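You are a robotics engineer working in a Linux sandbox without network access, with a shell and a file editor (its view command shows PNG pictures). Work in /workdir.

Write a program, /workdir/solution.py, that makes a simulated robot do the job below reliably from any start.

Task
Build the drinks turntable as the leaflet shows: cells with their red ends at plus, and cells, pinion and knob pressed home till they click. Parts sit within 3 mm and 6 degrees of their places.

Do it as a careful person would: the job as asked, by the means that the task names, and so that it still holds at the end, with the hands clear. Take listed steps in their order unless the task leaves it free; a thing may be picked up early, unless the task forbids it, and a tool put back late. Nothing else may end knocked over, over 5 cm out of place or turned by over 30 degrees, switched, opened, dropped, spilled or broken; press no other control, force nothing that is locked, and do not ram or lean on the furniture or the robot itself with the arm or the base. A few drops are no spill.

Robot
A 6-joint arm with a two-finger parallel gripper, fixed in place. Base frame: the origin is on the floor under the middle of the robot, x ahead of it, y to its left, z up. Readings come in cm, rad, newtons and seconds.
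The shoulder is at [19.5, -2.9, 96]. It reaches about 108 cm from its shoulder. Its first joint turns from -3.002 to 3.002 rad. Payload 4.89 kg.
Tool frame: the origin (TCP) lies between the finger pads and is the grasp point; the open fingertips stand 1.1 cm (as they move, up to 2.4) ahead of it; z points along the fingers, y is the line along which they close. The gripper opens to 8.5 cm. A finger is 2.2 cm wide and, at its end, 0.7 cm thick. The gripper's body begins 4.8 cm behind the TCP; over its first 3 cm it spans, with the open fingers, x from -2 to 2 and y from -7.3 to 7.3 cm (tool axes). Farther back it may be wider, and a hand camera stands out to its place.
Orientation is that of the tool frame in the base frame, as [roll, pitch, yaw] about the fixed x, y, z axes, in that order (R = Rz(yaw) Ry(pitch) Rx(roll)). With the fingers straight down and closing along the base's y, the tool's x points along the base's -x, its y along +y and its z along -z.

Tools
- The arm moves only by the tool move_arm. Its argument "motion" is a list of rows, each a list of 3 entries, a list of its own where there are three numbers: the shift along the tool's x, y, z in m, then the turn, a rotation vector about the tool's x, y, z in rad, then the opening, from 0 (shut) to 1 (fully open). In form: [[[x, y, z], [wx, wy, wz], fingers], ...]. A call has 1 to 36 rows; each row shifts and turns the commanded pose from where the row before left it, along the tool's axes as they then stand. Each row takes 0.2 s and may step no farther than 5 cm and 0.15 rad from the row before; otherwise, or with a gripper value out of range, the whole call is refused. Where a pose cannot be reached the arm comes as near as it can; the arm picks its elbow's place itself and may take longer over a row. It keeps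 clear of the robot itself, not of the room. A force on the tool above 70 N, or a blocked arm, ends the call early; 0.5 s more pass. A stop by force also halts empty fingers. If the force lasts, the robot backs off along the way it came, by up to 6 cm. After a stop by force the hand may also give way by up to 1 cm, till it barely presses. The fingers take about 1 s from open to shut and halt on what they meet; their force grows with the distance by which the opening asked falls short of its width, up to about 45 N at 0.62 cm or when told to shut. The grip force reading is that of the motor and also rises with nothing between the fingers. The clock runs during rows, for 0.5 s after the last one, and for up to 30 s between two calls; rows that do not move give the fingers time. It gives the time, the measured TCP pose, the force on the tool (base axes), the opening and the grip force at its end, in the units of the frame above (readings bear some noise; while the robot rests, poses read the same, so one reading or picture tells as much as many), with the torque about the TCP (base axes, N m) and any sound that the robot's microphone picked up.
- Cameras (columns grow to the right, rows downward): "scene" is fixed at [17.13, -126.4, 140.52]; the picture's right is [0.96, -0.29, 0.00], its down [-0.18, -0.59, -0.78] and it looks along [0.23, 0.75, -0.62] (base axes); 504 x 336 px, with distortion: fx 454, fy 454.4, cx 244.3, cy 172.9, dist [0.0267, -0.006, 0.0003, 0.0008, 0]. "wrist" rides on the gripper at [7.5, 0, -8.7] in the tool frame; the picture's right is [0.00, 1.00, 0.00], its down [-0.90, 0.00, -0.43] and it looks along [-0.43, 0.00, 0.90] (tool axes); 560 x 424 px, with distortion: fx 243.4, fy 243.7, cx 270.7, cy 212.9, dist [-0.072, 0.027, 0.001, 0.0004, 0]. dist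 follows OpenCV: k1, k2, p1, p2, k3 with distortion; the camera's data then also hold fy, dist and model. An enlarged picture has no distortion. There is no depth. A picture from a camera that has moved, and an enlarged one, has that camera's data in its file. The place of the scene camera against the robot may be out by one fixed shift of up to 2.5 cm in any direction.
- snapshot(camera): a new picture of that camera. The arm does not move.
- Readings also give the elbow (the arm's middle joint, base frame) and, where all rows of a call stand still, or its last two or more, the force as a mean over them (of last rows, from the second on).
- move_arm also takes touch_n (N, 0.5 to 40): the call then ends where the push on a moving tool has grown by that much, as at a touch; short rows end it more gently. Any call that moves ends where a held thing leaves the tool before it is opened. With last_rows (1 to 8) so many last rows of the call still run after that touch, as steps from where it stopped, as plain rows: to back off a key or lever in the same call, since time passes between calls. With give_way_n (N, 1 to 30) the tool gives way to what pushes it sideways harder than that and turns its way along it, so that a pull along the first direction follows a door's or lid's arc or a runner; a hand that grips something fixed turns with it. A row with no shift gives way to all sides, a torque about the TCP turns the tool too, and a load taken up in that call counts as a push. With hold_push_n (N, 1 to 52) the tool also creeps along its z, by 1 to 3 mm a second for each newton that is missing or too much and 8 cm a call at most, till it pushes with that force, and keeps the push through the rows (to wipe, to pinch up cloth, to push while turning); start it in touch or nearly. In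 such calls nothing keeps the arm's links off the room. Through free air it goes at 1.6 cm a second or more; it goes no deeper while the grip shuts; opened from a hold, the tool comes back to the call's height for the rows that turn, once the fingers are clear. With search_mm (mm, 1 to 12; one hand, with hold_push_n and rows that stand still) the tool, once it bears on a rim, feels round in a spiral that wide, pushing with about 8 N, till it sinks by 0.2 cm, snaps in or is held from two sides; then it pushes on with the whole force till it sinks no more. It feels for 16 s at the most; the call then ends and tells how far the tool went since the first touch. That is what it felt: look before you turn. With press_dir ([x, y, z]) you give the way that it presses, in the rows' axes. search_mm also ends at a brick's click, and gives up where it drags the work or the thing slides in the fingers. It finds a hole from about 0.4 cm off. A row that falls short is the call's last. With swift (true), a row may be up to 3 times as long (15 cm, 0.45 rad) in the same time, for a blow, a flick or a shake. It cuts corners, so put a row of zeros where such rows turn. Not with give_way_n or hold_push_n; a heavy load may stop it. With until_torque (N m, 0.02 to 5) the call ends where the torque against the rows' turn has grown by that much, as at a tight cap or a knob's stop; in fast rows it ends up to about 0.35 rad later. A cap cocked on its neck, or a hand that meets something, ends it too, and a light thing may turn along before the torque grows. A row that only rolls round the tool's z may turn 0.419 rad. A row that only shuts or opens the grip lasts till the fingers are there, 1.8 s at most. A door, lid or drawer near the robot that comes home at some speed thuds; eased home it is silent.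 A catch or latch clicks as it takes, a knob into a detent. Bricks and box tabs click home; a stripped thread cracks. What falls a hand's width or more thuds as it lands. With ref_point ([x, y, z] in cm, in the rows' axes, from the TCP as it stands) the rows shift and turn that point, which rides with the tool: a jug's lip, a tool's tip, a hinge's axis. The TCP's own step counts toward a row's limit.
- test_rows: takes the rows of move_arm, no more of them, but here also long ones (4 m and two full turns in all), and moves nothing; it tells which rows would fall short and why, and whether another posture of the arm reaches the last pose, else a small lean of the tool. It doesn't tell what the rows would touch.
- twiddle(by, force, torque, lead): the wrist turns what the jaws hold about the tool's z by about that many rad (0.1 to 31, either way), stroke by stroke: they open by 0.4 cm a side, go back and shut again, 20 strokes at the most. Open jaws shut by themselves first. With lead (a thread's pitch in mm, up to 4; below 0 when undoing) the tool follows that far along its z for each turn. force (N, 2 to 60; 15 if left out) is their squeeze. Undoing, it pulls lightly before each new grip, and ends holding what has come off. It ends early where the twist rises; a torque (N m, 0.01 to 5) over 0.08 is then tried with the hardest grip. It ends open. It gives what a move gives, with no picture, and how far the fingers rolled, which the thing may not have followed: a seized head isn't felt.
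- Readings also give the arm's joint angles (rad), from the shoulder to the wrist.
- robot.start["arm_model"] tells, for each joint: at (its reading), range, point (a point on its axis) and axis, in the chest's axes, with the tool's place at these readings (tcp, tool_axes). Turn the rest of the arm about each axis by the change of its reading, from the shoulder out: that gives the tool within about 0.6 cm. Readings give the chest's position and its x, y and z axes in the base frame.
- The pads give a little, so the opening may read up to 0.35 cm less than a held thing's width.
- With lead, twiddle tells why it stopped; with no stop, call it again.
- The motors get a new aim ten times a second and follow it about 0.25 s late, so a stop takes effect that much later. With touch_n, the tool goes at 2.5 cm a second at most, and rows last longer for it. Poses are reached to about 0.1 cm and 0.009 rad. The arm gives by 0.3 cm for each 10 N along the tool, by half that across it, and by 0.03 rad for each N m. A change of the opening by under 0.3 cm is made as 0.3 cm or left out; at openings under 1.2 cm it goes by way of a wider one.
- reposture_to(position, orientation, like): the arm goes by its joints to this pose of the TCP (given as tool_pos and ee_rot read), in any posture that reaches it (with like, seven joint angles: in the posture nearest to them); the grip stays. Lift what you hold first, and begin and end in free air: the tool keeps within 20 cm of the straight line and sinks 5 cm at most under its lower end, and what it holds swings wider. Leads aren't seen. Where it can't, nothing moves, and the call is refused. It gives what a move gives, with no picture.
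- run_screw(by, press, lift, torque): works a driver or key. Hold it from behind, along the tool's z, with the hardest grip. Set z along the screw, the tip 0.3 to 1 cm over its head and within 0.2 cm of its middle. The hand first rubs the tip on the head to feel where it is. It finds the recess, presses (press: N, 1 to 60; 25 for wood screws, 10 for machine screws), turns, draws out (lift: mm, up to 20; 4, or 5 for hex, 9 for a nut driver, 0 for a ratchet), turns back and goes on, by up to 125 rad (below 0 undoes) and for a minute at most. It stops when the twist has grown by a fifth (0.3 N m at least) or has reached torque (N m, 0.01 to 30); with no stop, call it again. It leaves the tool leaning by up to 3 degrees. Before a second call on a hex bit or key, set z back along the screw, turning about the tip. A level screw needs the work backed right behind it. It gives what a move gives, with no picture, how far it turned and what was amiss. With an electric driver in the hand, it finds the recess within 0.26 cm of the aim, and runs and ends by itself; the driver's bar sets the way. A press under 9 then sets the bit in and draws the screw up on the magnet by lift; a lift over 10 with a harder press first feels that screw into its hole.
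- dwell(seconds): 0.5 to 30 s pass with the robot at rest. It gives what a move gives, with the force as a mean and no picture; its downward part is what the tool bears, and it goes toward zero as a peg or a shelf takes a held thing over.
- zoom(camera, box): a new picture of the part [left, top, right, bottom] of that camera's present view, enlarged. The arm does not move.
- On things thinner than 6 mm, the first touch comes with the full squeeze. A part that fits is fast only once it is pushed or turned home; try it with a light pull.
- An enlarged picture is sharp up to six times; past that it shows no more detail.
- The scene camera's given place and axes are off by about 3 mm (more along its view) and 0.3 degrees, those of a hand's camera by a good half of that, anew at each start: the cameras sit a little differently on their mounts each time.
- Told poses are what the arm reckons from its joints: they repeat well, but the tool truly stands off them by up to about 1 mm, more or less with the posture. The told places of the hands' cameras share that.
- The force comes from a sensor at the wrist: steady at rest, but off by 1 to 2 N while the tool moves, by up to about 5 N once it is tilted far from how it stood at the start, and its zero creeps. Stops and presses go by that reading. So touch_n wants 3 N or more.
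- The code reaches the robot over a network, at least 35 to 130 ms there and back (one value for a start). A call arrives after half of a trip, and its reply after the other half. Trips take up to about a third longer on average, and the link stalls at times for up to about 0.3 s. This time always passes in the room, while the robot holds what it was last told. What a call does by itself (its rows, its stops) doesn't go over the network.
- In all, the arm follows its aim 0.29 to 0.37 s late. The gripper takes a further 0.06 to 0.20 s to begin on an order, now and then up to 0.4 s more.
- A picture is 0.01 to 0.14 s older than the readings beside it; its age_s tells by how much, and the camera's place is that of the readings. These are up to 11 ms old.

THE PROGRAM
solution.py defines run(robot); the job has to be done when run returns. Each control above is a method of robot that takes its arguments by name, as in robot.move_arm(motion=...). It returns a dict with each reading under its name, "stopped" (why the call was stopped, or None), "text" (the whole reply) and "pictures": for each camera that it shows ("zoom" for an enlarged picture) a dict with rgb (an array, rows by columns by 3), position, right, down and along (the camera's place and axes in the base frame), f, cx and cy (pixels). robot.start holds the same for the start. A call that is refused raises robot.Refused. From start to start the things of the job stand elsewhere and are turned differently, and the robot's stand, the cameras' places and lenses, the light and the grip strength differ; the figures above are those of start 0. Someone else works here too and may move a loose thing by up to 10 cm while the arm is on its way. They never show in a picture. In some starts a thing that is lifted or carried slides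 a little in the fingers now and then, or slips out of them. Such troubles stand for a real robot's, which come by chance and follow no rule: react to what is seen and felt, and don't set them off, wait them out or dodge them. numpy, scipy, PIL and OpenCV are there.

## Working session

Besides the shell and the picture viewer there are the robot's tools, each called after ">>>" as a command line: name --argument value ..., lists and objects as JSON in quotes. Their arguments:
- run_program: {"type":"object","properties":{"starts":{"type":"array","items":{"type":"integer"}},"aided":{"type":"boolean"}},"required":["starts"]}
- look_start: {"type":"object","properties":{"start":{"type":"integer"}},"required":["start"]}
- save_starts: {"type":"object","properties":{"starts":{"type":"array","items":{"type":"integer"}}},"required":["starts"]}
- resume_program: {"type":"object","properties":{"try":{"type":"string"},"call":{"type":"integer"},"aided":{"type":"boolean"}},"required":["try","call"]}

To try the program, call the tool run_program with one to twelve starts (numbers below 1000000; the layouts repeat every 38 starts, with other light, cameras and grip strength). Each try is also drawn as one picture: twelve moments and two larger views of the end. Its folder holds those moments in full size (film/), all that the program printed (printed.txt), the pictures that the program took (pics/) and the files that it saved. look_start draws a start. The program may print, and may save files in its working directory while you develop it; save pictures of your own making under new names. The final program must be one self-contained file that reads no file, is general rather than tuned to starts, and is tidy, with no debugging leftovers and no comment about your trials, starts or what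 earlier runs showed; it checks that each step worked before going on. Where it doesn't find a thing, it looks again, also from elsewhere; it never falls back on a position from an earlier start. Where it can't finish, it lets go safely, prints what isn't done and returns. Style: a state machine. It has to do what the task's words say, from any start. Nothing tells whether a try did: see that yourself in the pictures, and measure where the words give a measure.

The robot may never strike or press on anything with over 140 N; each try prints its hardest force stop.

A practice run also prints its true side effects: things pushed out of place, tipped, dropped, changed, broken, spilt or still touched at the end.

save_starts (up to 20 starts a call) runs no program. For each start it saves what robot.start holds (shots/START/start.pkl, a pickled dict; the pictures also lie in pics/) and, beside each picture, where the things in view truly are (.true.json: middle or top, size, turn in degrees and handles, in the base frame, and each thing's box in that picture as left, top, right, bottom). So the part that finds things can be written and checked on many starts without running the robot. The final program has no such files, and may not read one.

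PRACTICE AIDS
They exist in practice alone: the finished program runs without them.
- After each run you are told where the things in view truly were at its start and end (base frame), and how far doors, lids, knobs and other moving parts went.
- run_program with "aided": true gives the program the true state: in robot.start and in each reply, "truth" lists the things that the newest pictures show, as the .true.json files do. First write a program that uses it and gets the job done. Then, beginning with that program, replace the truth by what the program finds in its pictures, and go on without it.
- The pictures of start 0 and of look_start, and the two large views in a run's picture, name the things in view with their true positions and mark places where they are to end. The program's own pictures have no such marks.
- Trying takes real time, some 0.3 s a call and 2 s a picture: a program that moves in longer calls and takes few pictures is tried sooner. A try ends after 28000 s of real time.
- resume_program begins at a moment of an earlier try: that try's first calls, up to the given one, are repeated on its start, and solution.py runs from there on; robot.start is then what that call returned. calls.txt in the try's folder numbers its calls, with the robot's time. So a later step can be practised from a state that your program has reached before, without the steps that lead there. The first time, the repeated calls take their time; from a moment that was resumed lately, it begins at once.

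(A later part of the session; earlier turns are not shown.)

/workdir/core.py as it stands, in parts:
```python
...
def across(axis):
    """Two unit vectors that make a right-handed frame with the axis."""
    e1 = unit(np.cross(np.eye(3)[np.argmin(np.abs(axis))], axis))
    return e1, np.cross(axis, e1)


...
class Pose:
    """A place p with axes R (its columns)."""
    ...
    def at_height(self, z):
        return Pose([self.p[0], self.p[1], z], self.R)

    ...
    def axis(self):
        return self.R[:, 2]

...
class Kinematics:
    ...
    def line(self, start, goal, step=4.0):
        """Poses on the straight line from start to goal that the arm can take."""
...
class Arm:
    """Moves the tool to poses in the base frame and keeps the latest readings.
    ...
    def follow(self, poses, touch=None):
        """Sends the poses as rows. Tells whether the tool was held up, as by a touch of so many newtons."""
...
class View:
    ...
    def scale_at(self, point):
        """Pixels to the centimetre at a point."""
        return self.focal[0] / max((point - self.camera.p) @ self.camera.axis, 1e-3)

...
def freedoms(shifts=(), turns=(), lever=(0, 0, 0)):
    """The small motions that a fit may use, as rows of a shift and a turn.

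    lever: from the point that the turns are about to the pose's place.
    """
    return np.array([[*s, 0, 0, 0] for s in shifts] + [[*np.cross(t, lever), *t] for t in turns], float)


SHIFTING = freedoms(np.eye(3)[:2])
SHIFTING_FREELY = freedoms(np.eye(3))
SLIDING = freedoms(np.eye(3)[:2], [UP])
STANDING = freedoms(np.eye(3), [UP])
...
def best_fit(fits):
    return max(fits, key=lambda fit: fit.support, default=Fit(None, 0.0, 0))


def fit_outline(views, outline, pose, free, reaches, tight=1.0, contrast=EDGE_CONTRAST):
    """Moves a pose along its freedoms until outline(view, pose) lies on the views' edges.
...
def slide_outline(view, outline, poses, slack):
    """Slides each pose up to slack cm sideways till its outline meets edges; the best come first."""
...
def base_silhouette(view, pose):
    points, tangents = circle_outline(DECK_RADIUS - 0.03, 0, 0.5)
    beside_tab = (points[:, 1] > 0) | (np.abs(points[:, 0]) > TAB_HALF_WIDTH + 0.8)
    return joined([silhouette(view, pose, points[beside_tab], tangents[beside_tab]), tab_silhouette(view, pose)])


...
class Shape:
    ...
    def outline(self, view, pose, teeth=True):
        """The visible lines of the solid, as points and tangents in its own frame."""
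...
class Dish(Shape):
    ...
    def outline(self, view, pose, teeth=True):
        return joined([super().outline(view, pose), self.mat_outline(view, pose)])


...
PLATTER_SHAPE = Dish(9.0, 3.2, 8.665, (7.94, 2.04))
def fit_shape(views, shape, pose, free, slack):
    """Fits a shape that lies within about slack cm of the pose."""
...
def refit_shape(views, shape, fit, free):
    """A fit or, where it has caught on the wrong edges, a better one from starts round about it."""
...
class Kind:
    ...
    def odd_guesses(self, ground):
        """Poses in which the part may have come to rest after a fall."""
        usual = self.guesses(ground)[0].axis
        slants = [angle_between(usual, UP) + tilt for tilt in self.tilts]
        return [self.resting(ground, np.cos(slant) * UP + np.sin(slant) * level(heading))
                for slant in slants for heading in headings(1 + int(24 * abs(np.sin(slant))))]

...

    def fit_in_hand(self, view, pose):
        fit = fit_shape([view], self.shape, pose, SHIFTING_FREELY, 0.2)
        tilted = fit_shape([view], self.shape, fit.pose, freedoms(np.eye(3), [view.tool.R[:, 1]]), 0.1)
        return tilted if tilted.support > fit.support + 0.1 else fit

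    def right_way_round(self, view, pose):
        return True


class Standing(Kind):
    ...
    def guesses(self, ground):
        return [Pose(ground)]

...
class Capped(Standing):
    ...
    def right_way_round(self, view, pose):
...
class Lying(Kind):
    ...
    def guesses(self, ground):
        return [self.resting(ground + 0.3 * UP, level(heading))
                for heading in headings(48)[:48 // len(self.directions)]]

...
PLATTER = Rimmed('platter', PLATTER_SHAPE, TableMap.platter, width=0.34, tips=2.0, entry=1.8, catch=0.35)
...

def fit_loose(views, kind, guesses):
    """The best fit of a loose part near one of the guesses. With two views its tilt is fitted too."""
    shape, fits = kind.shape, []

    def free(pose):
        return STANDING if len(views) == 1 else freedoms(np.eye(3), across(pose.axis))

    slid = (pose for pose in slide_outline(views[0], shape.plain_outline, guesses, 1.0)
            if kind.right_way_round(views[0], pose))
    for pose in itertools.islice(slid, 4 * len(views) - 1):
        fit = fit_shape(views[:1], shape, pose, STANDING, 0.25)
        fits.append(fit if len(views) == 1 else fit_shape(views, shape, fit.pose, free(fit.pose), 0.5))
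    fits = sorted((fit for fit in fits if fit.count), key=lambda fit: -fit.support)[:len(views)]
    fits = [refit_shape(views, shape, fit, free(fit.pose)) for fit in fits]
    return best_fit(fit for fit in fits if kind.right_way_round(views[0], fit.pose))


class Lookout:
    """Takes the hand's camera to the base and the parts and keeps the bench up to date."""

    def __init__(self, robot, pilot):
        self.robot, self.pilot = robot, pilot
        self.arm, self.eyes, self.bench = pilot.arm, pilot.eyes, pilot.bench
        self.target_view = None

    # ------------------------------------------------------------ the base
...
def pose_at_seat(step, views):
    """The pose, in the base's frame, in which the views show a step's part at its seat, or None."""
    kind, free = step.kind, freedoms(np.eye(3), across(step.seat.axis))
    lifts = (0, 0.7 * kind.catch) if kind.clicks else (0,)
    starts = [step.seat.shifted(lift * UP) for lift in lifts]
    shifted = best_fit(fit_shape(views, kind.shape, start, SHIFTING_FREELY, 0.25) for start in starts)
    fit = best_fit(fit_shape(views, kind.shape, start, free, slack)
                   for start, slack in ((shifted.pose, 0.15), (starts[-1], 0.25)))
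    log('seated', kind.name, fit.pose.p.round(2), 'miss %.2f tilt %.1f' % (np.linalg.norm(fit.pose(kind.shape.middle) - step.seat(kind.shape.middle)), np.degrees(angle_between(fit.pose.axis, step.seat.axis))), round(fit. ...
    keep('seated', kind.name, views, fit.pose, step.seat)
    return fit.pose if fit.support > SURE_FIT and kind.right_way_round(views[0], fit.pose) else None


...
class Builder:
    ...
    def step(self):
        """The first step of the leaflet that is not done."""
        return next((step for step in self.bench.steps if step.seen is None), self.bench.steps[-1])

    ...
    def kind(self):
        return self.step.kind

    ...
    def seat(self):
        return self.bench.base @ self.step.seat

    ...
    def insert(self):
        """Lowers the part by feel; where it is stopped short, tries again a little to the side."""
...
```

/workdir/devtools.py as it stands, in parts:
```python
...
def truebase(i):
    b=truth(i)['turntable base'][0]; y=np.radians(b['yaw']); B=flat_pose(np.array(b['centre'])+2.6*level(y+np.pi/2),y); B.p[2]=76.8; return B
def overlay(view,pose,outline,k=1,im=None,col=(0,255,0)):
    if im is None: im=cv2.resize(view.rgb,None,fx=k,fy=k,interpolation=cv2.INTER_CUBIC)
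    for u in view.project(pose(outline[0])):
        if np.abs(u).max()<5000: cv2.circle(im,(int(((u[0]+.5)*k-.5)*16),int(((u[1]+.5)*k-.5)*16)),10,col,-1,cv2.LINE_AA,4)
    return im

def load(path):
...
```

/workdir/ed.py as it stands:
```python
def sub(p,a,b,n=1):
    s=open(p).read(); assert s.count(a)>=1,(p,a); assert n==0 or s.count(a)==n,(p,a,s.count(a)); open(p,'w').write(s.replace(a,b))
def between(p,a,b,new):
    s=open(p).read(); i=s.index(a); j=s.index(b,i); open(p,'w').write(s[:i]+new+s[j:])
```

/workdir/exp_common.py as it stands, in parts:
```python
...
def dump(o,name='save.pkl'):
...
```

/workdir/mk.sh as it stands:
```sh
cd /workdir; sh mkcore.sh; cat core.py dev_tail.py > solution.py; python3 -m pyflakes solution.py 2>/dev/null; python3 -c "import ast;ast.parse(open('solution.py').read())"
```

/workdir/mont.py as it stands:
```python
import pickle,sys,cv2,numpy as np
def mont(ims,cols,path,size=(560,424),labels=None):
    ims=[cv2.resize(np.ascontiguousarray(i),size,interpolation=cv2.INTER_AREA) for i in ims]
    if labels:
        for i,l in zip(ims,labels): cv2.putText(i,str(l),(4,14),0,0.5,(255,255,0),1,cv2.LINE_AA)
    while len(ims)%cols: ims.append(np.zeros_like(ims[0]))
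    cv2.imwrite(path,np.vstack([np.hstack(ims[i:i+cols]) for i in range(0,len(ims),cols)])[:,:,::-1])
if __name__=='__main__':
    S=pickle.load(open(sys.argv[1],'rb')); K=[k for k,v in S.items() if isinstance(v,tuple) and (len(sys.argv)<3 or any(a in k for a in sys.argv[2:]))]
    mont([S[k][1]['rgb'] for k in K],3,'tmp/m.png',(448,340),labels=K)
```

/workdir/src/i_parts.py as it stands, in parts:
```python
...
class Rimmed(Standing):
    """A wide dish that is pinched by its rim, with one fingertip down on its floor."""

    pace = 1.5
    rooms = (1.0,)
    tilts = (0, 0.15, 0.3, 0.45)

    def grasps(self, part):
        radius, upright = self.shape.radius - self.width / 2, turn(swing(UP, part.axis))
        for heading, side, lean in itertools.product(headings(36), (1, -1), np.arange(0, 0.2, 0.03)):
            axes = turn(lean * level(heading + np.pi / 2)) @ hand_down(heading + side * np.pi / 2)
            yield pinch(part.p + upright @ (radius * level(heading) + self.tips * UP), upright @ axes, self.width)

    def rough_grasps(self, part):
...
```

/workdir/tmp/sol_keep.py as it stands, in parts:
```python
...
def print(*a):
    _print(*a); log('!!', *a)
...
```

```bash
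cd /workdir && cat src/e_shapes.py src/g_finder.py && cat > t_plat.py <<'P'
import sys,glob,time; sys.path.insert(0,'/workdir')
import core; core.log=core.keep=lambda *a:None
from devtools import *
K=[k for k in load('runs/026_start37/save.pkl') if k[0]=='identify' and k[1]=='platter']
print(len(K),[len(k[2]) for k in K])
pickle.dump(K,open('tmp/plat.pkl','wb'))
ims=[overlay(v,k[3],PLATTER_SHAPE.outline(v,k[3])) for k in K[1:9] if len(k[2])==2 for v in k[2]][:6]
Image.fromarray(np.vstack([np.hstack(ims[0::2]),np.hstack(ims[1::2])])).save('tmp/a.png')
P
python3 t_plat.py
```

```text
# ---------------------------------------------------------------- the loose parts' shapes


class Shape:
    """A solid turned about its z axis.

    profile: (radius, z) from bottom to top. lines: the circles that show as lines on it.
    teeth: their count, root radius, tip radius and height, for a gear.
    """

    def __init__(self, profile, lines, teeth=None, spacing=0.1):
        self.profile = np.array(profile, float)
        self.lines = lines
        self.teeth = teeth
        self.spacing = spacing
        self.radius = teeth[2] if teeth else self.profile[:, 0].max()
        self.bottom, self.top = self.profile[0, 1], self.profile[-1, 1]
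        self.middle = np.array([0, 0, (self.bottom + self.top) / 2])
        self.size = float(np.hypot(self.radius, (self.top - self.bottom) / 2))

    def points(self):
        """Points on the solid's surface."""
        spacing = 4 * self.spacing
        corners = np.insert(self.profile, 1, 0, axis=1)
        rings = np.vstack([polygon_outline(corners, spacing)[0], corners])
        rims = [(self.radius, 0, self.teeth[3])] if self.teeth else []
        return np.vstack([circle_outline(r, z, spacing)[0] for r, _, z in [*rings, *rims]])

    def hides(self, points, eye):
        """Which of the points the solid hides from the eye; all in its own frame."""
        steps = np.geomspace(0.05, 2 * self.size, 28)[:, None, None]
        way = points + steps * unit(eye - points)
        heights = self.profile[:, 1] + 1e-4 * np.arange(len(self.profile))
        radius = np.interp(way[..., 2], heights, self.profile[:, 0], left=0, right=0)
        within = (way[..., 2] > self.bottom + 0.01) & (way[..., 2] < self.top - 0.01)
        return np.any(within & (np.hypot(way[..., 0], way[..., 1]) < radius - 0.012), axis=0)

    def silhouette(self, eye):
        """The lines along which the solid's surface turns away from the eye."""
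        a, b = self.profile[:-1], self.profile[1:]
        normals = unit((b - a)[:, ::-1] * [1, -1])
        far, heading = np.hypot(*eye[:2]), heading_of(eye)
        pieces = []
        for (r0, z0), (r1, z1), (out, up) in zip(a, b, normals):
            toothed = self.teeth and z1 <= self.teeth[3]
            cosine = (out * r0 - up * (eye[2] - z0)) / max(out * far, 1e-6)
            if abs(cosine) < 1 and np.hypot(r1 - r0, z1 - z0) > 0.3 and not toothed:
                for side in (1, -1):
                    radial = level(heading + side * np.arccos(cosine))
                    pieces.append(polygon_outline([r0 * radial + z0 * UP, r1 * radial + z1 * UP], self.spacing))
        for (r, z), before, after in zip(b[:-1], normals[:-1], normals[1:]):
            if (r, z) not in self.lines and not (self.teeth and z <= self.teeth[3]):
                points, tangents = circle_outline(r, z, self.spacing)
                reach = np.column_stack([points[:, :2] @ eye[:2] / r - r, np.full(len(points), eye[2] - z)])
                edge = (reach @ before) * (reach @ after) < 0
                pieces.append((points[edge], tangents[edge]))
        return pieces

    def teeth_outline(self):
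        """The teeth's edges on the gear's upper face, and their tips on its lower face."""
        count, root, tip, height = self.teeth
        next_root = turn(2 * np.pi / count * UP) @ [root, -0.075, height]
        tooth = [polygon_outline([[root, -0.075, height], [tip, -0.04, height], [tip, 0.04, height],
                                  [root, 0.075, height], next_root], 1.0),
                 polygon_outline([[tip, -0.04, 0], [tip, 0.04, 0]], 1.0)]
        points, tangents = joined(tooth)
        turns = [turn(heading * UP) for heading in headings(count)]
        return joined((points @ t.T, tangents @ t.T) for t in turns)

    def outline(self, view, pose, teeth=True):
        """The visible lines of the solid, as points and tangents in its own frame."""
        eye = pose.inverse()(view.camera.p)
        pieces = self.silhouette(eye) + [circle_outline(r, z, self.spacing) for r, z in self.lines]
        if self.teeth and teeth:
            points, tangents = self.teeth_outline
            facing = np.sum(unit(points[:, :2]) * unit(eye - points)[:, :2], axis=1)
            shown = (points[:, 2] > 0) | (facing > 0.25)
            if eye[2] < 0:
                points = points * [1, 1, -1] + self.teeth[3] * UP
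            pieces.append((points[shown], tangents[shown]))
        points, tangents = joined(pieces)
        shown = ~self.hides(points, eye)
        return points[shown], tangents[shown]

    def plain_outline(self, view, pose):
        return self.outline(view, pose, teeth=False)


class Dish(Shape):
    """A flat cylinder with a thin rim round a sunken mat."""

    def __init__(self, radius, height, inner, mat):
        super().__init__([(0, 0), (radius, 0), (radius, height), (0, height)],
                         [(radius, height), (inner, height)], spacing=0.3)
        self.inner, self.mat = inner, mat
        x, y, z = self.points.T
        z[(z > mat[1]) & (np.hypot(x, y) < inner)] = mat[1]

    def mat_outline(self, view, pose):
        eye = pose.inverse()(view.camera.p)
        points, tangents = circle_outline(*self.mat, self.spacing)
        at_rim = points + (eye - points) * (self.top - self.mat[1]) / max(eye[2] - self.mat[1], 0.1)
        shown = np.hypot(at_rim[:, 0], at_rim[:, 1]) < self.inner - 0.1
        return points[shown], tangents[shown]

    def outline(self, view, pose, teeth=True):
        return joined([super().outline(view, pose), self.mat_outline(view, pose)])


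def gear_shape(count, hub, height, bore):
    root, tip, face, bevel = 0.05 * count - 0.1, 0.05 * count + 0.088, 0.8, 0.15
    top = [(hub, height - bevel), (hub - bevel, height)]
    return Shape([(0, 0), (root, 0), (root, face), (hub, face), *top, (0, height)],
                 [*top, (bore, height), (hub, face), (bore, 0)], (count, root, tip, face))


PINION_SHAPE = gear_shape(22, 0.70, 2.0, 0.28)
BLUE_SHAPE = gear_shape(28, 0.75, 2.0, 0.33)
LARGE_SHAPE = gear_shape(42, 1.00, 2.5, 0.435)
KNOB_SHAPE = Shape([(0, 0), (1.18, 0), (1.2, 0.03), (1.2, 1.85), (1.189, 1.907), (1.156, 1.956),
                    (1.107, 1.989), (1.05, 2.0), (0, 2.0)], [(0.32, 0)])
CELL_SHAPE = Shape([(0, -2.51), (0.66, -2.51), (0.727, -2.44), (0.727, 2.35), (0.7, 2.385), (0.25, 2.385),
                    (0.25, 2.52), (0, 2.52)], [(0.727, 0.93), (0.25, 2.52)])
ROLLER_SHAPE = Shape([(0, -1.3), (0.3, -1.3), (0.3, -0.65), (0.95, -0.65), (1.05, -0.55), (1.05, 0.55),
                      (0.95, 0.65), (0.3, 0.65), (0.3, 1.3), (0, 1.3)], [])
PLATTER_SHAPE = Dish(9.0, 3.2, 8.665, (7.94, 2.04))


def fit_shape(views, shape, pose, free, slack):
    """Fits a shape that lies within about slack cm of the pose."""
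    scale = views[-1].scale_at(pose.p)
    tight = max(1.0, scale * (0.015 if len(views) == 1 else 0.04))
    fine = max(3, 1.5 * tight)
    coarse = [r for r in slack * scale * np.array([1, 0.6, 0.35]) if r > fine] + [fine]
    pose = fit_outline(views, shape.plain_outline, pose, free, coarse).pose
    if shape.teeth:
        pose = best_tooth_phase(views[-1], shape, pose)
        free = np.vstack([free, freedoms(turns=[pose.axis])])
    return fit_outline(views, shape.outline, pose, free, [fine] * 3 + [max(2, 1.3 * tight)], tight)


def refit_shape(views, shape, fit, free):
    """A fit or, where it has caught on the wrong edges, a better one from starts round about it."""
    start = fit.pose
    for heading in headings(6):
        if fit.count and fit.support < 0.8:
            fit = best_fit([fit, fit_shape(views, shape, start.shifted(0.17 * level(heading)), free, 0.15)])
    return fit


def best_tooth_phase(view, shape, pose):
    def score(turned):
        _, pixels, normals = drawn(view, turned, *shape.outline(view, turned))
        if len(pixels) == 0:
            return 0
        strength = edge_strengths(view, pixels, normals, 1.5)[0].max(axis=1)
        return np.mean(strength / (strength + 3 * EDGE_CONTRAST))

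    pitch = 2 * np.pi / shape.teeth[0]
    return max((Pose(pose.p, pose.R @ turn(k * pitch * UP)) for k in np.arange(-0.5, 0.5, 1 / 12)), key=score)
# ---------------------------------------------------------------- finding parts by colour

MAP_STEP = 0.2
RED = (5, 16, 0.35)
ORANGE = (52, 11, 0.42)
BRASS = (75, 13, 0.25)
GEAR_BLUE = (228, 16, 0.25)
CELL_BLUE = (212, 16, 0.25)


def tints(tones):
    """Red over green and green over blue."""
    return tones[..., :2] - tones[..., 1:]


def colour_share(tint, colour):
    """How well tints match a colour, given as its hue, the hue's spread and its least strength."""
    hue, spread, least = colour
    off = np.degrees(wrap(np.arctan2(tint[..., 1], tint[..., 0]) - np.radians(hue)))
    return np.clip((np.linalg.norm(tint, axis=-1) - least) / 0.2, 0, 1) * np.exp(-0.5 * (off / spread) ** 4)


def ring_mean(image, inner, outer):
    steps = MAP_STEP * np.arange(-int(outer / MAP_STEP), int(outer / MAP_STEP) + 1)
    radius = np.hypot(*np.meshgrid(steps, steps))
    kernel = ((radius >= inner) & (radius <= outer)).astype(np.float32)
    return cv2.filter2D(image.astype(np.float32), -1, kernel / kernel.sum())


class TableMap:
    """A picture laid out flat on a grid of points on the ground, with a score for each kind of part.

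    hides(points, eye) tells which points something stands in front of.
    """

    def __init__(self, view, points, hides):
        self.view, self.points = view, points
        coarse = points[::4, ::4] + UP
        clear = view.inside(view.project(coarse), 4) & ~view.behind_fingers(coarse)
        clear &= (unit(view.camera.p - coarse)[..., 2] > 0.55) & ~hides(coarse, view.camera.p)
        clear = cv2.erode(clear.astype(np.uint8), np.ones((3, 3), np.uint8))
        self.seen = np.kron(clear, np.ones((4, 4)))[:len(points), :len(points)] > 0
        self.tint = tints(self.tones_at(1.1))

    def tones_at(self, height):
        return self.view.colours(self.points + height * UP)

    def spot(self, colour, inner, outer):
        share = colour_share(self.tint, colour)
        return ring_mean(share, 0, inner) - ring_mean(share, outer, outer + 0.8)

    def knob(self):
        return self.spot(RED, 1.15, 1.7) - 4 * ring_mean(colour_share(self.tint, CELL_BLUE), 0, 1.8)

    def blue_gear(self):
        return self.spot(GEAR_BLUE, 1.3, 1.9) - 2 * ring_mean(colour_share(self.tint, RED), 0, 2.2)

    def pinion(self):
        return self.spot(BRASS, 1.05, 1.6)

    def roller(self):
        return self.spot(ORANGE, 0.7, 1.6)

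    def cell(self):
        """Red beside blue; the score peaks at the cell's middle."""
        red, blue = (ring_mean(colour_share(self.tint, c), 0, 0.5) for c in (RED, CELL_BLUE))
        best = np.zeros_like(red)
        for heading in headings(36):
            def at(image, along):
                return np.roll(image, np.round(-along * level(heading)[:2] / MAP_STEP).astype(int), (0, 1))

            parts = [at(red, 1.7), at(blue, 0.2), at(blue, -1.8)]
            best = np.maximum(best, 0.5 * (np.min(parts, axis=0) + np.mean(parts, axis=0)))
        return best

    def large_gear(self):
        """A dark bore in a cream disc that is lighter and warmer than its ground."""
        top, disc = self.tones_at(2.5).mean(axis=2), self.tones_at(0.8)
        bore = ring_mean(top, 0.55, 0.9) - ring_mean(top, 0, 0.3)
        cream = disc.mean(axis=2) + 2 * np.minimum(tints(disc)[..., 1], 0.1)
        step = ring_mean(cream, 1.3, 1.9) - ring_mean(cream, 2.3, 2.9)
        plain = np.linalg.norm(ring_mean(tints(disc), 0, 1.9), axis=2) < 0.2
        return plain * np.sqrt(np.clip(bore / 0.6, 0, 1) * np.clip(step / 0.3, 0, 1))

    def platter(self):
        """A dark mat inside a lighter ring."""
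        light = self.tones_at(2.0).mean(axis=2)
        dark = np.clip((np.median(light[self.seen]) - light) / 0.9, 0, 1) if self.seen.any() else 0 * light
        return ring_mean(dark, 6.8, 7.6) - ring_mean(dark, 8.1, 8.6) / 2 - ring_mean(dark, 9.5, 10.5) / 2

    def plainness(self):
        """One on bare ground, below zero at an edge."""
        tones = cv2.GaussianBlur(self.tones_at(0), (0, 0), 1.2)
        return 1 - cv2.morphologyEx(tones, cv2.MORPH_GRADIENT, np.ones((5, 5), np.uint8)).max(axis=2) / 0.1


def mean_score(maps, scorer):
    """A score averaged over the maps that show each point; zero where none does."""
    return sum(scorer(m) * m.seen for m in maps) / np.maximum(sum(m.seen.astype(float) for m in maps), 1)


def spots(maps, scorer, apart, least):
    """The places (point, score) where the maps agree on a part, the likeliest first."""
    scores = cv2.GaussianBlur(mean_score(maps, scorer), (0, 0), 1.0).ravel()
    keep = scores > least
    return strongest(maps[0].points.reshape(-1, 3)[keep], scores[keep], apart, 10)


def redness_ahead(view, pose):
    """Above zero where a cell at this pose shows red at its front end and blue at its back."""
    steps = np.linspace(1.2, 2.1, 5)[:, None] * pose.axis
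    beside = np.linspace(-0.4, 0.4, 5)[:, None, None] * np.cross(pose.axis, unit(view.camera.p - pose.p))
    front, back = (tints(view.colours(pose.p + side * steps + beside))[..., 0] for side in (1, -1))
    return min(front.mean(), -back.mean())
44 [1, 1, 2, 1, 2, 1, 2, 1, 2, 2, 1, 1, 1, 2, 1, 2, 1, 2, 1, 2, 2, 1, 1, 1, 1, 2, 1, 2, 1, 2, 1, 2, 2, 1, 1, 1, 2, 1, 2, 1, 2, 1, 2, 2]
```

View /workdir/tmp/a.png

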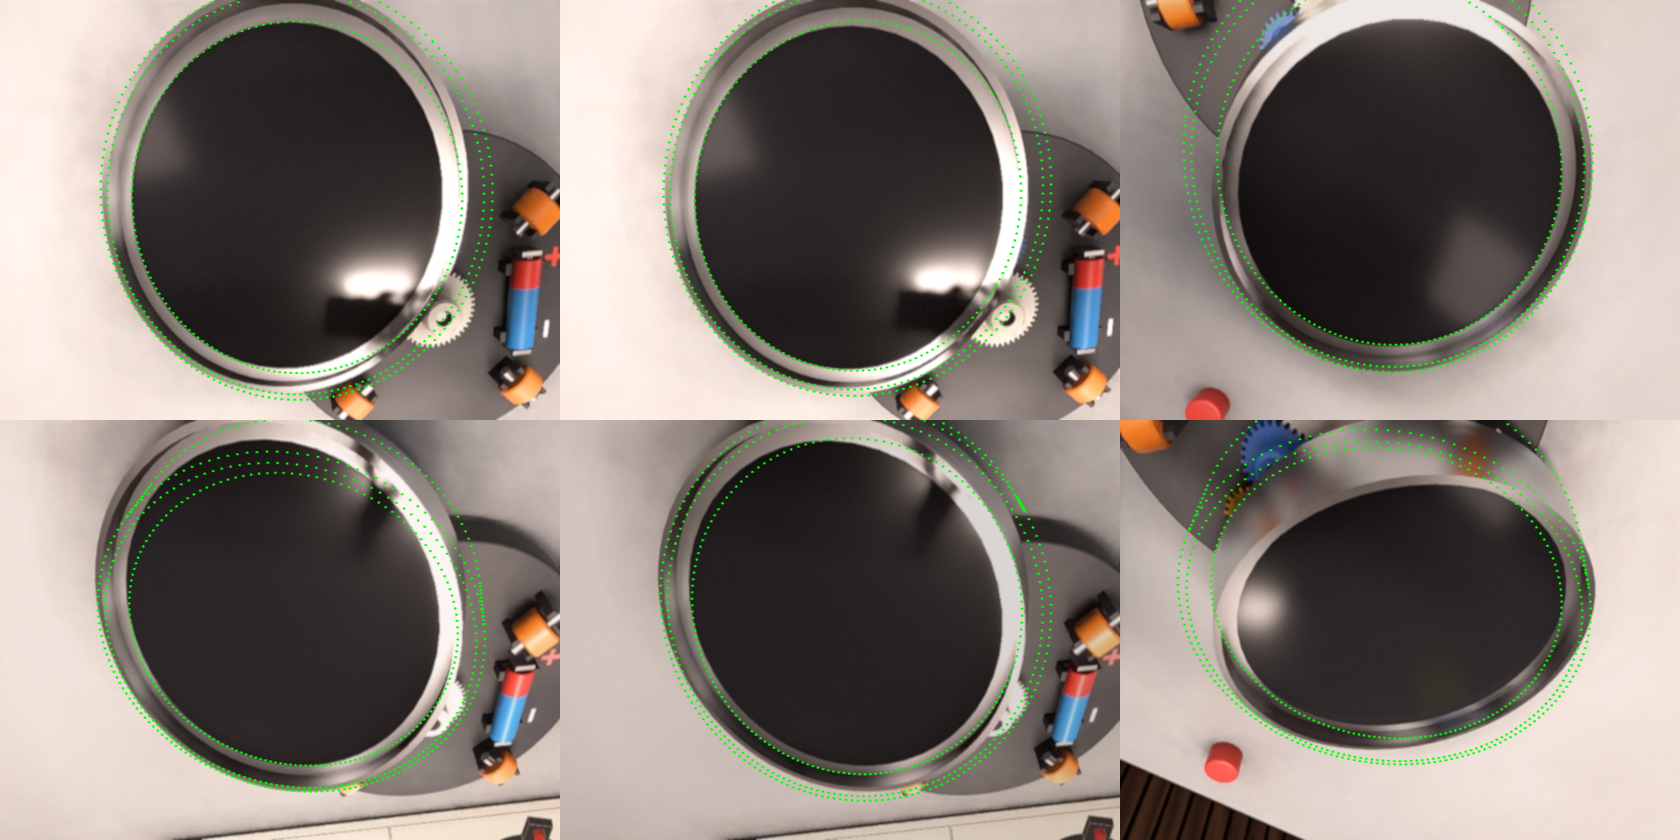

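```bash
cd /workdir && python3 - <<'P'
from ed import *
sub('src/i_parts.py','''    def fit_in_hand(self, view, pose):
        fit = fit_shape([view], self.shape, pose, SHIFTING_FREELY, 0.2)
''','''    def fit_tilted(self, views, pose):
        pose = fit_shape(views[:1], self.shape, pose, STANDING, 0.25).pose
        return fit_shape(views, self.shape, pose, tilting(pose), 0.5)

    def fit_in_hand(self, view, pose):
        fit = fit_shape([view], self.shape, pose, SHIFTING_FREELY, 0.2)
''')
sub('src/i_parts.py','''    def fit_in_hand(self, view, pose):
        """Follows''','''    def fit_tilted(self, views, pose):
        """Follows the mat's dark edge first."""
        reaches = views[0].scale_at(pose.p) * np.array([1.5, 1.5, 1.0, 1.0, 0.6, 0.35, 0.2])
        for some in (views[:1], views):
            pose = fit_outline(some, self.shape.mat_outline, pose, tilting(pose), reaches, contrast=0.12).pose
        return fit_shape(views, self.shape, pose, tilting(pose), 0.15)

    def fit_in_hand(self, view, pose):
        """Follows''')
sub('src/c_view.py','''SHIFTING = freedoms(np.eye(3)[:2])
''','''def tilting(pose):
    """The freedoms of a turned part: all but the spin about its axis."""
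    return freedoms(np.eye(3), across(pose.axis))


SHIFTING = freedoms(np.eye(3)[:2])
''')
between('src/l_lookout.py','def fit_loose','class Lookout','''def fit_loose(views, kind, guesses):
    """The best fit of a loose part near one of the guesses. With two views its tilt is fitted too."""
    shape, single = kind.shape, len(views) == 1
    slid = (pose for pose in slide_outline(views[0], shape.plain_outline, guesses, 1.0)
            if kind.right_way_round(views[0], pose))
    fits = [fit_shape(views, shape, pose, STANDING, 0.25) if single else kind.fit_tilted(views, pose)
            for pose in itertools.islice(slid, 3 if single else 7)]
    fits = sorted((fit for fit in fits if fit.count), key=lambda fit: -fit.support)[:len(views)]
    fits = [refit_shape(views, shape, fit, STANDING if single else tilting(fit.pose)) for fit in fits]
    return best_fit(fit for fit in fits if kind.right_way_round(views[0], fit.pose))


''')
sub('src/l_lookout.py','kind, free = step.kind, freedoms(np.eye(3), across(step.seat.axis))','kind, free = step.kind, tilting(step.seat)')
P
sh mk.sh; cat > t_plat2.py <<'P'
import sys,glob,time; sys.path.insert(0,'/workdir')
import core; core.log=core.keep=lambda *a:None
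from devtools import *
K=[k for k in pickle.load(open('tmp/plat.pkl','rb')) if len(k[2])==2]
ims=[]
for k in K:
    t=time.time(); f=fit_loose(k[2],PLATTER,PLATTER.odd_guesses(k[4]))
    print(k[4].round(1),f.pose(PLATTER_SHAPE.middle).round(2),f.pose.axis.round(2),round(f.support,2),f.count,round(time.time()-t,1))
    ims+=[overlay(v,f.pose,PLATTER_SHAPE.outline(v,f.pose)) for v in k[2]]
ims=ims[:6]
Image.fromarray(np.vstack([np.hstack(ims[0::2]),np.hstack(ims[1::2])])).save('tmp/a.png')
P
python3 t_plat2.py
```

```text
[ 43.9 -71.1  76.9] [ 43.98 -70.37  78.53] [-0.07  0.25  0.97] 0.35 961 1.8
[ 43.8 -71.2  76.9] [ 43.86 -71.35  78.44] [-0.13 -0.29  0.95] 0.88 953 1.2
[ 43.8 -71.2  76.9] [ 43.94 -71.34  78.41] [-0.13 -0.29  0.95] 0.83 996 1.4
[ 43.8 -71.2  76.9] [ 43.93 -71.35  78.43] [-0.13 -0.29  0.95] 0.84 995 1.3
[ 43.9 -71.1  76.9] [ 43.9  -71.3   78.44] [-0.13 -0.29  0.95] 0.88 1008 1.5
[ 43.8 -71.2  76.9] [ 43.85 -71.34  78.47] [-0.13 -0.29  0.95] 0.9 950 1.3
[ 43.8 -71.2  76.9] [ 43.87 -71.34  78.46] [-0.13 -0.29  0.95] 0.86 956 1.2
[ 43.8 -71.2  76.9] [ 43.91 -71.35  78.44] [-0.13 -0.29  0.95] 0.86 995 1.3
[ 43.8 -71.2  76.9] [ 43.93 -71.35  78.43] [-0.13 -0.29  0.95] 0.86 995 1.4
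[ 44.5 -73.1  76.9] [ 44.31 -70.28  78.  ] [-0.01  0.39  0.92] 0.4 755 2.0
[ 43.8 -71.   76.9] [ 43.88 -71.32  78.42] [-0.13 -0.28  0.95] 0.83 953 1.3
[ 43.8 -71.2  76.9] [ 43.88 -71.34  78.44] [-0.13 -0.28  0.95] 0.86 951 1.4
[ 43.8 -71.2  76.9] [ 43.91 -71.35  78.44] [-0.13 -0.28  0.95] 0.75 997 2.4
[ 43.8 -71.2  76.9] [ 43.93 -71.37  78.44] [-0.13 -0.28  0.95] 0.75 996 2.1
[ 43.9 -71.3  76.9] [ 43.88 -71.34  78.45] [-0.13 -0.29  0.95] 0.85 995 1.5
[ 43.8 -71.2  76.9] [ 43.86 -71.33  78.44] [-0.13 -0.29  0.95] 0.87 948 1.4
[ 43.8 -71.2  76.9] [ 43.84 -71.35  78.45] [-0.13 -0.29  0.95] 0.87 949 1.1
[ 43.8 -71.2  76.9] [ 43.93 -71.34  78.43] [-0.13 -0.29  0.95] 0.86 994 1.2
[ 43.8 -71.2  76.9] [ 43.93 -71.37  78.45] [-0.13 -0.29  0.95] 0.81 994 1.4
[ 43.7 -71.1  76.9] [ 43.89 -71.34  78.44] [-0.13 -0.29  0.95] 0.87 1010 1.3
```

View /workdir/tmp/a.png

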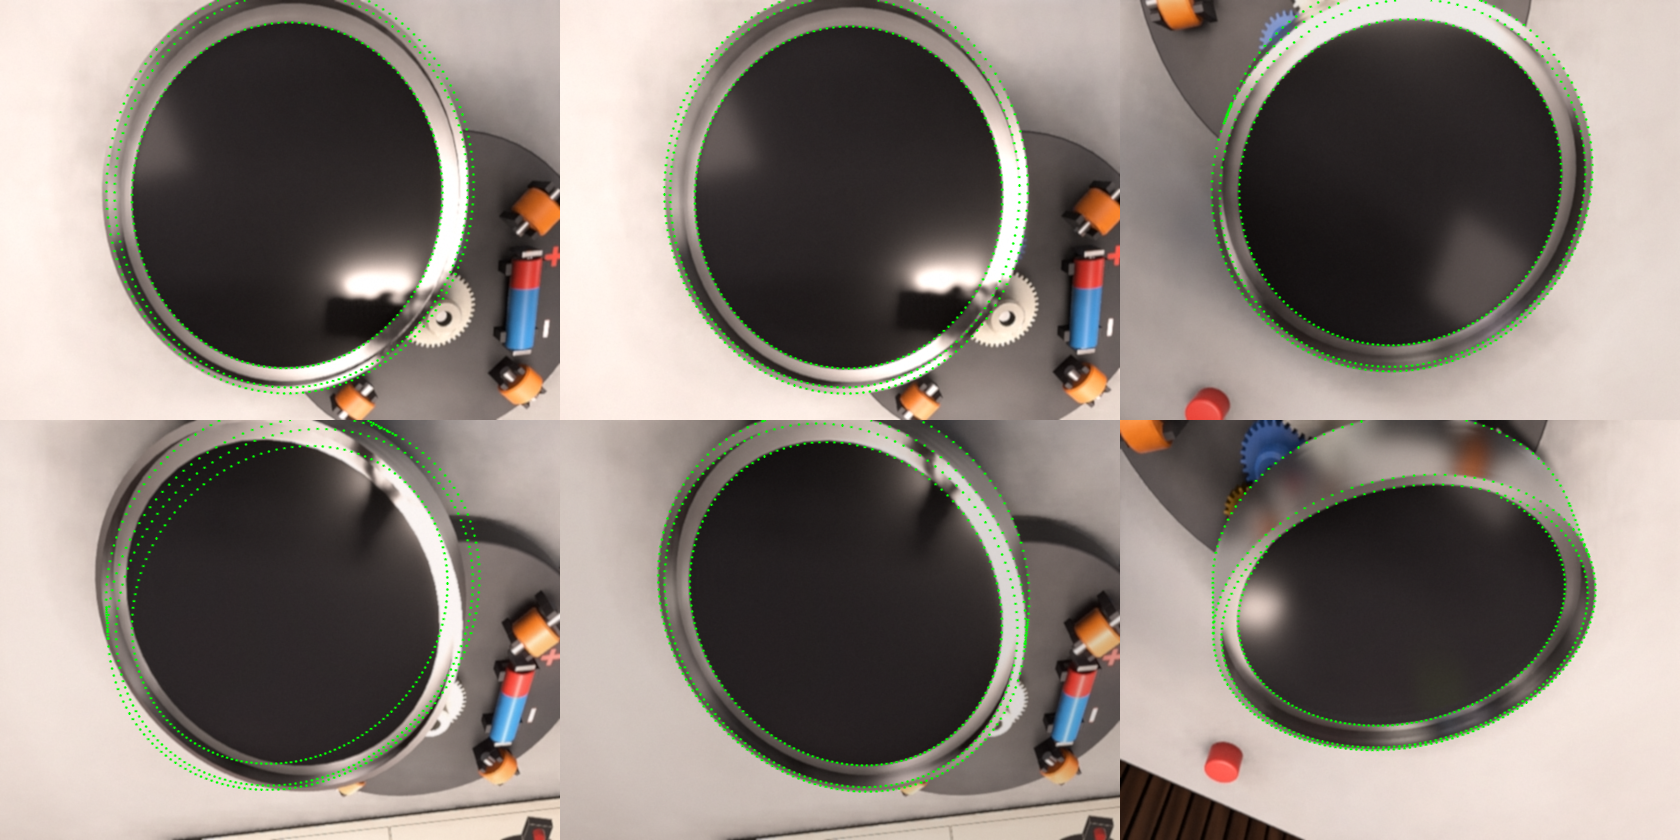

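```bash
cd /workdir && python3 - <<'P'
from ed import *
sub('src/i_parts.py','tilts = (0, 0.15, 0.3, 0.45)','tilts = (0, 0.28)')
P
sh mk.sh; python3 t_plat2.py | awk '{print $(NF-2)}' | tr '\n' ' '
```

```text
0.35 0.87 0.82 0.84 0.87 0.89 0.86 0.85 0.86 0.4 0.82 0.84 0.74 0.75 0.85 0.87 0.34 0.86 0.81 0.87 
```

>>> run_program --starts '[62,35,37]'

```text
start 62: the program ran to its end; ended at 745 s after 582 calls; force stops 0; side effects: none; picture: runs/029_start62/film.png
truly, at the start (base frame, cm): turntable base middle [46.5, -60.2, 76.4], turned -88.0 degrees; large gear middle [26.5, -40.7, 75.2], turned 7.0 degrees; blue gear middle [30.7, -56.7, 75.0], turned -3.0 degrees; orange roller middle [35.7, -45.2, 75.5], turned 178.0 degrees; orange roller middle [41.2, -45.4, 75.5], turned -2.0 degrees; orange roller middle [46.9, -45.6, 75.5], turned 178.0 degrees; orange roller middle [52.5, -45.7, 75.5], turned 178.0 degrees; turntable platter middle [43.7, -85.2, 75.6], turned 13.0 degrees; brass pinion middle [26.1, -46.7, 75.0], turned -110.0 degrees; speed knob middle [23.7, -70.8, 75.0], turned 104.0 degrees; battery cell middle [51.1, -32.3, 74.7], turned 180.0 degrees; battery cell middle [65.5, -37.2, 74.7], turned 9.0 degrees; parts board middle [44.2, -41.5, 74.3], turned -92.0 degrees; carton inner wall middle [36.5, -22.9, 74.1], turned to 0.0 degrees (shut 90.0, open 0.0); carton left front ear middle [26.5, -18.6, 74.1], turned to 0.0 degrees (shut 90.0, open 0.0); carton wall top middle [36.5, -20.7, 74.1], turned to 0.0 degrees (shut 90.0, open 0.0)
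truly, at the end (base frame, cm): turntable base middle [46.5, -60.2, 76.4], turned -88.0 degrees; turntable platter middle [49.2, -60.1, 79.4], turned 11.0 degrees; speed knob middle [37.1, -60.4, 77.8], turned 157.0 degrees; parts board middle [44.1, -41.5, 74.3], turned -92.0 degrees; leaflet middle [71.9, -62.5, 87.3], turned -90.0 degrees
truly, parts that move: carton inner wall turns from 90 (shut) to 0 (open) degrees: 0 at the start, 0 to 0 on the way, 0 at the end; carton left front ear turns from 90 (shut) to 0 (open) degrees: 0 at the start, 0 to 0 on the way, 0 at the end; carton wall top turns from 90 (shut) to 0 (open) degrees: 0 at the start, 0 to 0 on the way, 0 at the end; carton right front ear turns from 90 (shut) to 0 (open) degrees: 0 at the start, 0 to 0 on the way, 0 at the end; carton front wall turns from 90 (shut) to 0 (open) degrees: -0 at the start, -0 to -0 on the way, -0 at the end
cell: it has to be laid down anew
The turntable is built.

start 35: the program ran to its end; ended at 806 s after 609 calls; force stops 0; side effects: none; picture: runs/029_start35/film.png
truly, at the start (base frame, cm): turntable base middle [52.0, 56.7, 76.4], turned -6.0 degrees; large gear middle [24.9, 40.0, 75.2], turned 179.0 degrees; blue gear middle [35.8, 41.7, 75.0], turned -84.0 degrees; orange roller middle [33.8, 50.1, 75.5], turned -93.0 degrees; orange roller middle [34.1, 55.5, 75.5], turned 87.0 degrees; orange roller middle [34.4, 61.2, 75.5], turned -93.0 degrees; orange roller middle [34.7, 66.8, 75.5], turned -93.0 degrees; turntable platter middle [75.2, 63.4, 75.6], turned 90.0 degrees; brass pinion middle [44.5, 40.7, 75.0], turned -142.0 degrees; speed knob middle [65.3, 46.7, 75.0], turned 166.0 degrees; battery cell middle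 [30.2, 43.1, 74.7], turned 54.0 degrees; battery cell middle [28.5, 67.8, 75.2], turned 87.0 degrees; carton middle [-0.8, 51.5, 74.1], turned 90.0 degrees; carton left side middle [-0.8, 41.4, 74.1], turned to 0.0 degrees (shut 90.0, open 0.0); carton front wall middle [8.5, 51.5, 74.1], turned to -0.0 degrees (shut 90.0, open 0.0); carton back wall middle [-10.1, 51.5, 74.1], turned to -0.0 degrees (shut 90.0, open 0.0)
truly, at the end (base frame, cm): turntable base middle [52.0, 56.7, 76.4], turned -6.0 degrees; turntable platter middle [52.3, 59.2, 79.4], turned 85.0 degrees; speed knob middle [51.0, 47.4, 77.8], turned -148.0 degrees; parts board middle [30.2, 58.6, 74.3], turned -3.0 degrees; leaflet middle [51.2, 87.9, 87.3], turned 12.0 degrees
truly, parts that move: carton left side turns from 90 (shut) to 0 (open) degrees: 0 at the start, 0 to 0 on the way, 0 at the end; carton front wall turns from 90 (shut) to 0 (open) degrees: -0 at the start, -0 to -0 on the way, -0 at the end; carton back wall turns from 90 (shut) to 0 (open) degrees: -0 at the start, -0 to -0 on the way, -0 at the end; carton inner wall turns from 90 (shut) to 0 (open) degrees: 0 at the start, 0 to 0 on the way, 0 at the end; carton wall top turns from 90 (shut) to 0 (open) degrees: 0 at the start, 0 to 0 on the way, 0 at the end; carton left front ear turns from 90 (shut) to 0 (open) degrees: 0 at the start, 0 to 0 on the way, 0 at the end; carton right front ear turns from 90 (shut) to 0 (open) degrees: 0 at the start, 0 to 0 on the way, 0 at the end
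large gear: it is not where it was looked for
The turntable is built.

start 37: the program ran to its end; ended at 953 s after 676 calls; force stops 0; side effects: none; picture: runs/029_start37/film.png
truly, at the start (base frame, cm): turntable base middle [46.7, -67.3, 76.4], turned 163.0 degrees; large gear middle [27.9, -55.5, 75.2], turned -102.0 degrees; blue gear middle [31.3, -78.2, 75.0], turned 30.0 degrees; orange roller middle [36.1, -47.5, 75.5], turned 178.0 degrees; orange roller middle [41.5, -47.7, 75.5], turned -2.0 degrees; orange roller middle [47.3, -47.9, 75.5], turned 178.0 degrees; orange roller middle [52.9, -48.2, 75.5], turned 178.0 degrees; turntable platter middle [45.1, -92.7, 75.6], turned -98.0 degrees; brass pinion middle [30.6, -68.6, 75.0], turned 47.0 degrees; speed knob middle [25.7, -69.4, 75.0], turned 136.0 degrees; battery cell middle [39.4, -37.8, 75.2], turned -2.0 degrees; battery cell middle [46.0, -38.3, 75.2], turned 15.0 degrees; carton inner wall middle [36.5, -27.9, 74.1], turned to 0.0 degrees (shut 90.0, open 0.0); carton wall top middle [36.5, -25.7, 74.1], turned to 0.0 degrees (shut 90.0, open 0.0); carton front wall middle [36.5, -23.5, 74.1], turned to -0.0 degrees (shut 90.0, open 0.0); carton right front ear middle [46.5, -23.6, 74.1], turned to 0.0 degrees (shut 90.0, open 0.0)
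truly, at the end (base frame, cm): turntable base middle [46.7, -67.3, 76.4], turned 163.0 degrees; turntable platter middle [46.0, -69.8, 79.4], turned -90.0 degrees; speed knob middle [49.5, -58.3, 77.8], turned 119.0 degrees; leaflet middle [73.2, -61.7, 87.3], turned -82.0 degrees; parts board middle [44.6, -43.8, 74.3], turned -92.0 degrees
truly, parts that move: carton inner wall turns from 90 (shut) to 0 (open) degrees: 0 at the start, 0 to 0 on the way, 0 at the end; carton wall top turns from 90 (shut) to 0 (open) degrees: 0 at the start, 0 to 0 on the way, 0 at the end; carton front wall turns from 90 (shut) to 0 (open) degrees: -0 at the start, -0 to -0 on the way, -0 at the end; carton right front ear turns from 90 (shut) to 0 (open) degrees: 0 at the start, 0 to 0 on the way, 0 at the end; carton left front ear turns from 90 (shut) to 0 (open) degrees: 0 at the start, 0 to 0 on the way, 0 at the end
pinion: it has slipped out of the fingers
pinion: it no longer lies where it was seen
pinion: it no longer lies where it was seen
pinion: it is not where it was looked for
pinion: it has to be laid down anew
The turntable is built.
```

```bash
cd /workdir && cat > t_tmp.py <<'P'
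import sys; sys.path.insert(0,'/workdir')
import core; core.log=core.keep=lambda *a:None
from devtools import *
K=load('runs/026_start37/save.pkl'); B=truebase(37)
ims=[]
for k in K:
    if k[1]=='platter' and k[0] in('hover','hand'):
        v=k[2][1] if k[0]=='hover' else k[2]
        ims.append(overlay(v,B,base_silhouette(v,B)))
Image.fromarray(np.hstack(ims)).save('tmp/a.png')
P
python3 t_tmp.py; ls runs/026_start37/film; awk '$2>593 && $2<618' runs/026_start37/calls.txt | tr '\n' ';'
```

```text
00_0s.png
01_47s.png
02_96s.png
03_160s.png
04_253s.png
05_353s.png
06_539s.png
07_704s.png
08_878s.png
09_1083s.png
10_1268s.png
11_1502s.png
459 595.0 s move_arm;460 595.0 s snapshot;461 600.4 s move_arm;462 600.5 s snapshot;463 604.9 s move_arm;464 606.0 s move_arm;465 607.1 s move_arm;466 608.1 s move_arm;467 609.2 s move_arm;468 610.4 s move_arm;469 611.5 s move_arm;470 613.5 s move_arm;471 614.9 s move_arm;472 616.6 s move_arm;
```

View /workdir/tmp/a.png

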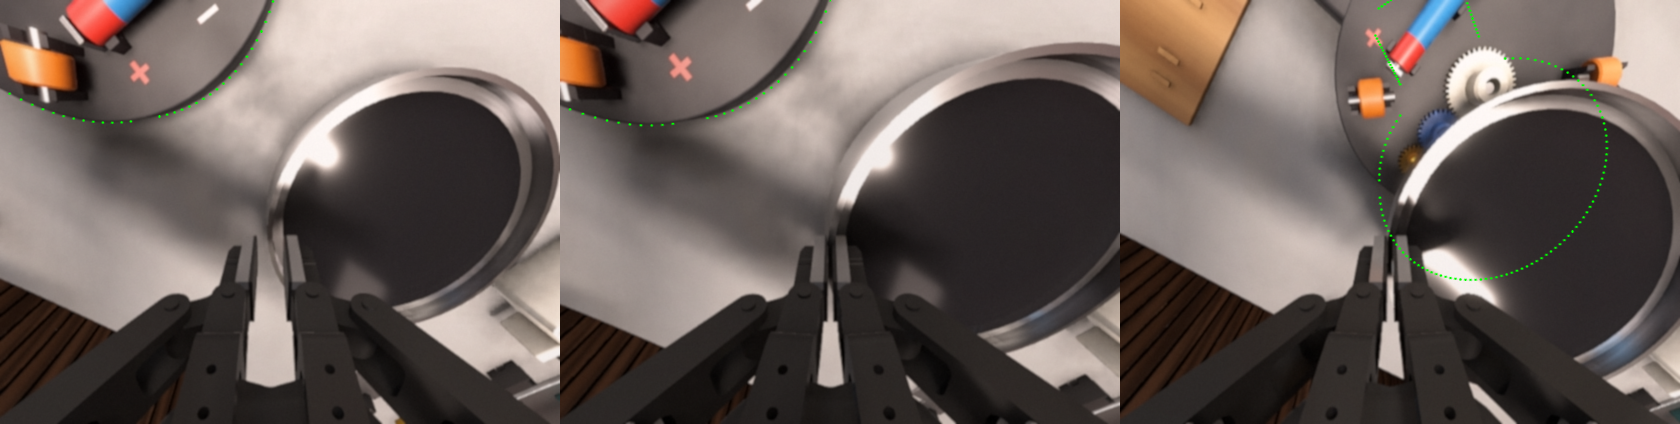

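```bash
cd /workdir && cat core.py > solution.py && python3 - >> solution.py <<'P'
import sys; sys.path.insert(0,'/workdir')
from devtools import *
K=load('runs/026_start37/save.pkl')
v=[k for k in K if k[1]=='platter' and k[0]=='hand']
print('''
def log(*a): pass
def keep(*a): pass
def run(robot):
    arm = Arm(robot); arm.width = 0
    goal = Pose(%s, %s)
    z = goal.p[2]
    print(arm.pose.p, goal.p)
    z = 74 + 7.5 + 4.85
    poses=[arm.aim]
    for g in (arm.aim.at_height(z), goal.at_height(z), goal): poses += arm.kinematics.line(poses[-1], g, 1.5)
    for k in range(1, len(poses), 3):
        arm.follow(poses[k:k+3]); print(arm.reading['time_s'], arm.pose.p.round(1), arm.force, arm.reading['wrist_torque'], arm.opening)
        robot.snapshot(camera='scene')
''' % (v[1][2].tool.p.tolist(), v[1][2].tool.R.tolist()))
print('#', v[0][2].tool.p, v[1][2].tool.p, np.degrees(v[0][2].tool.heading), np.degrees(v[1][2].tool.heading))
P
tail -1 solution.py
```

```text
# [ 39.33448965 -85.84942563  79.92909575] [ 39.46850518 -64.04831725  85.35673522] 40.04359671419298 43.02684891920882
```

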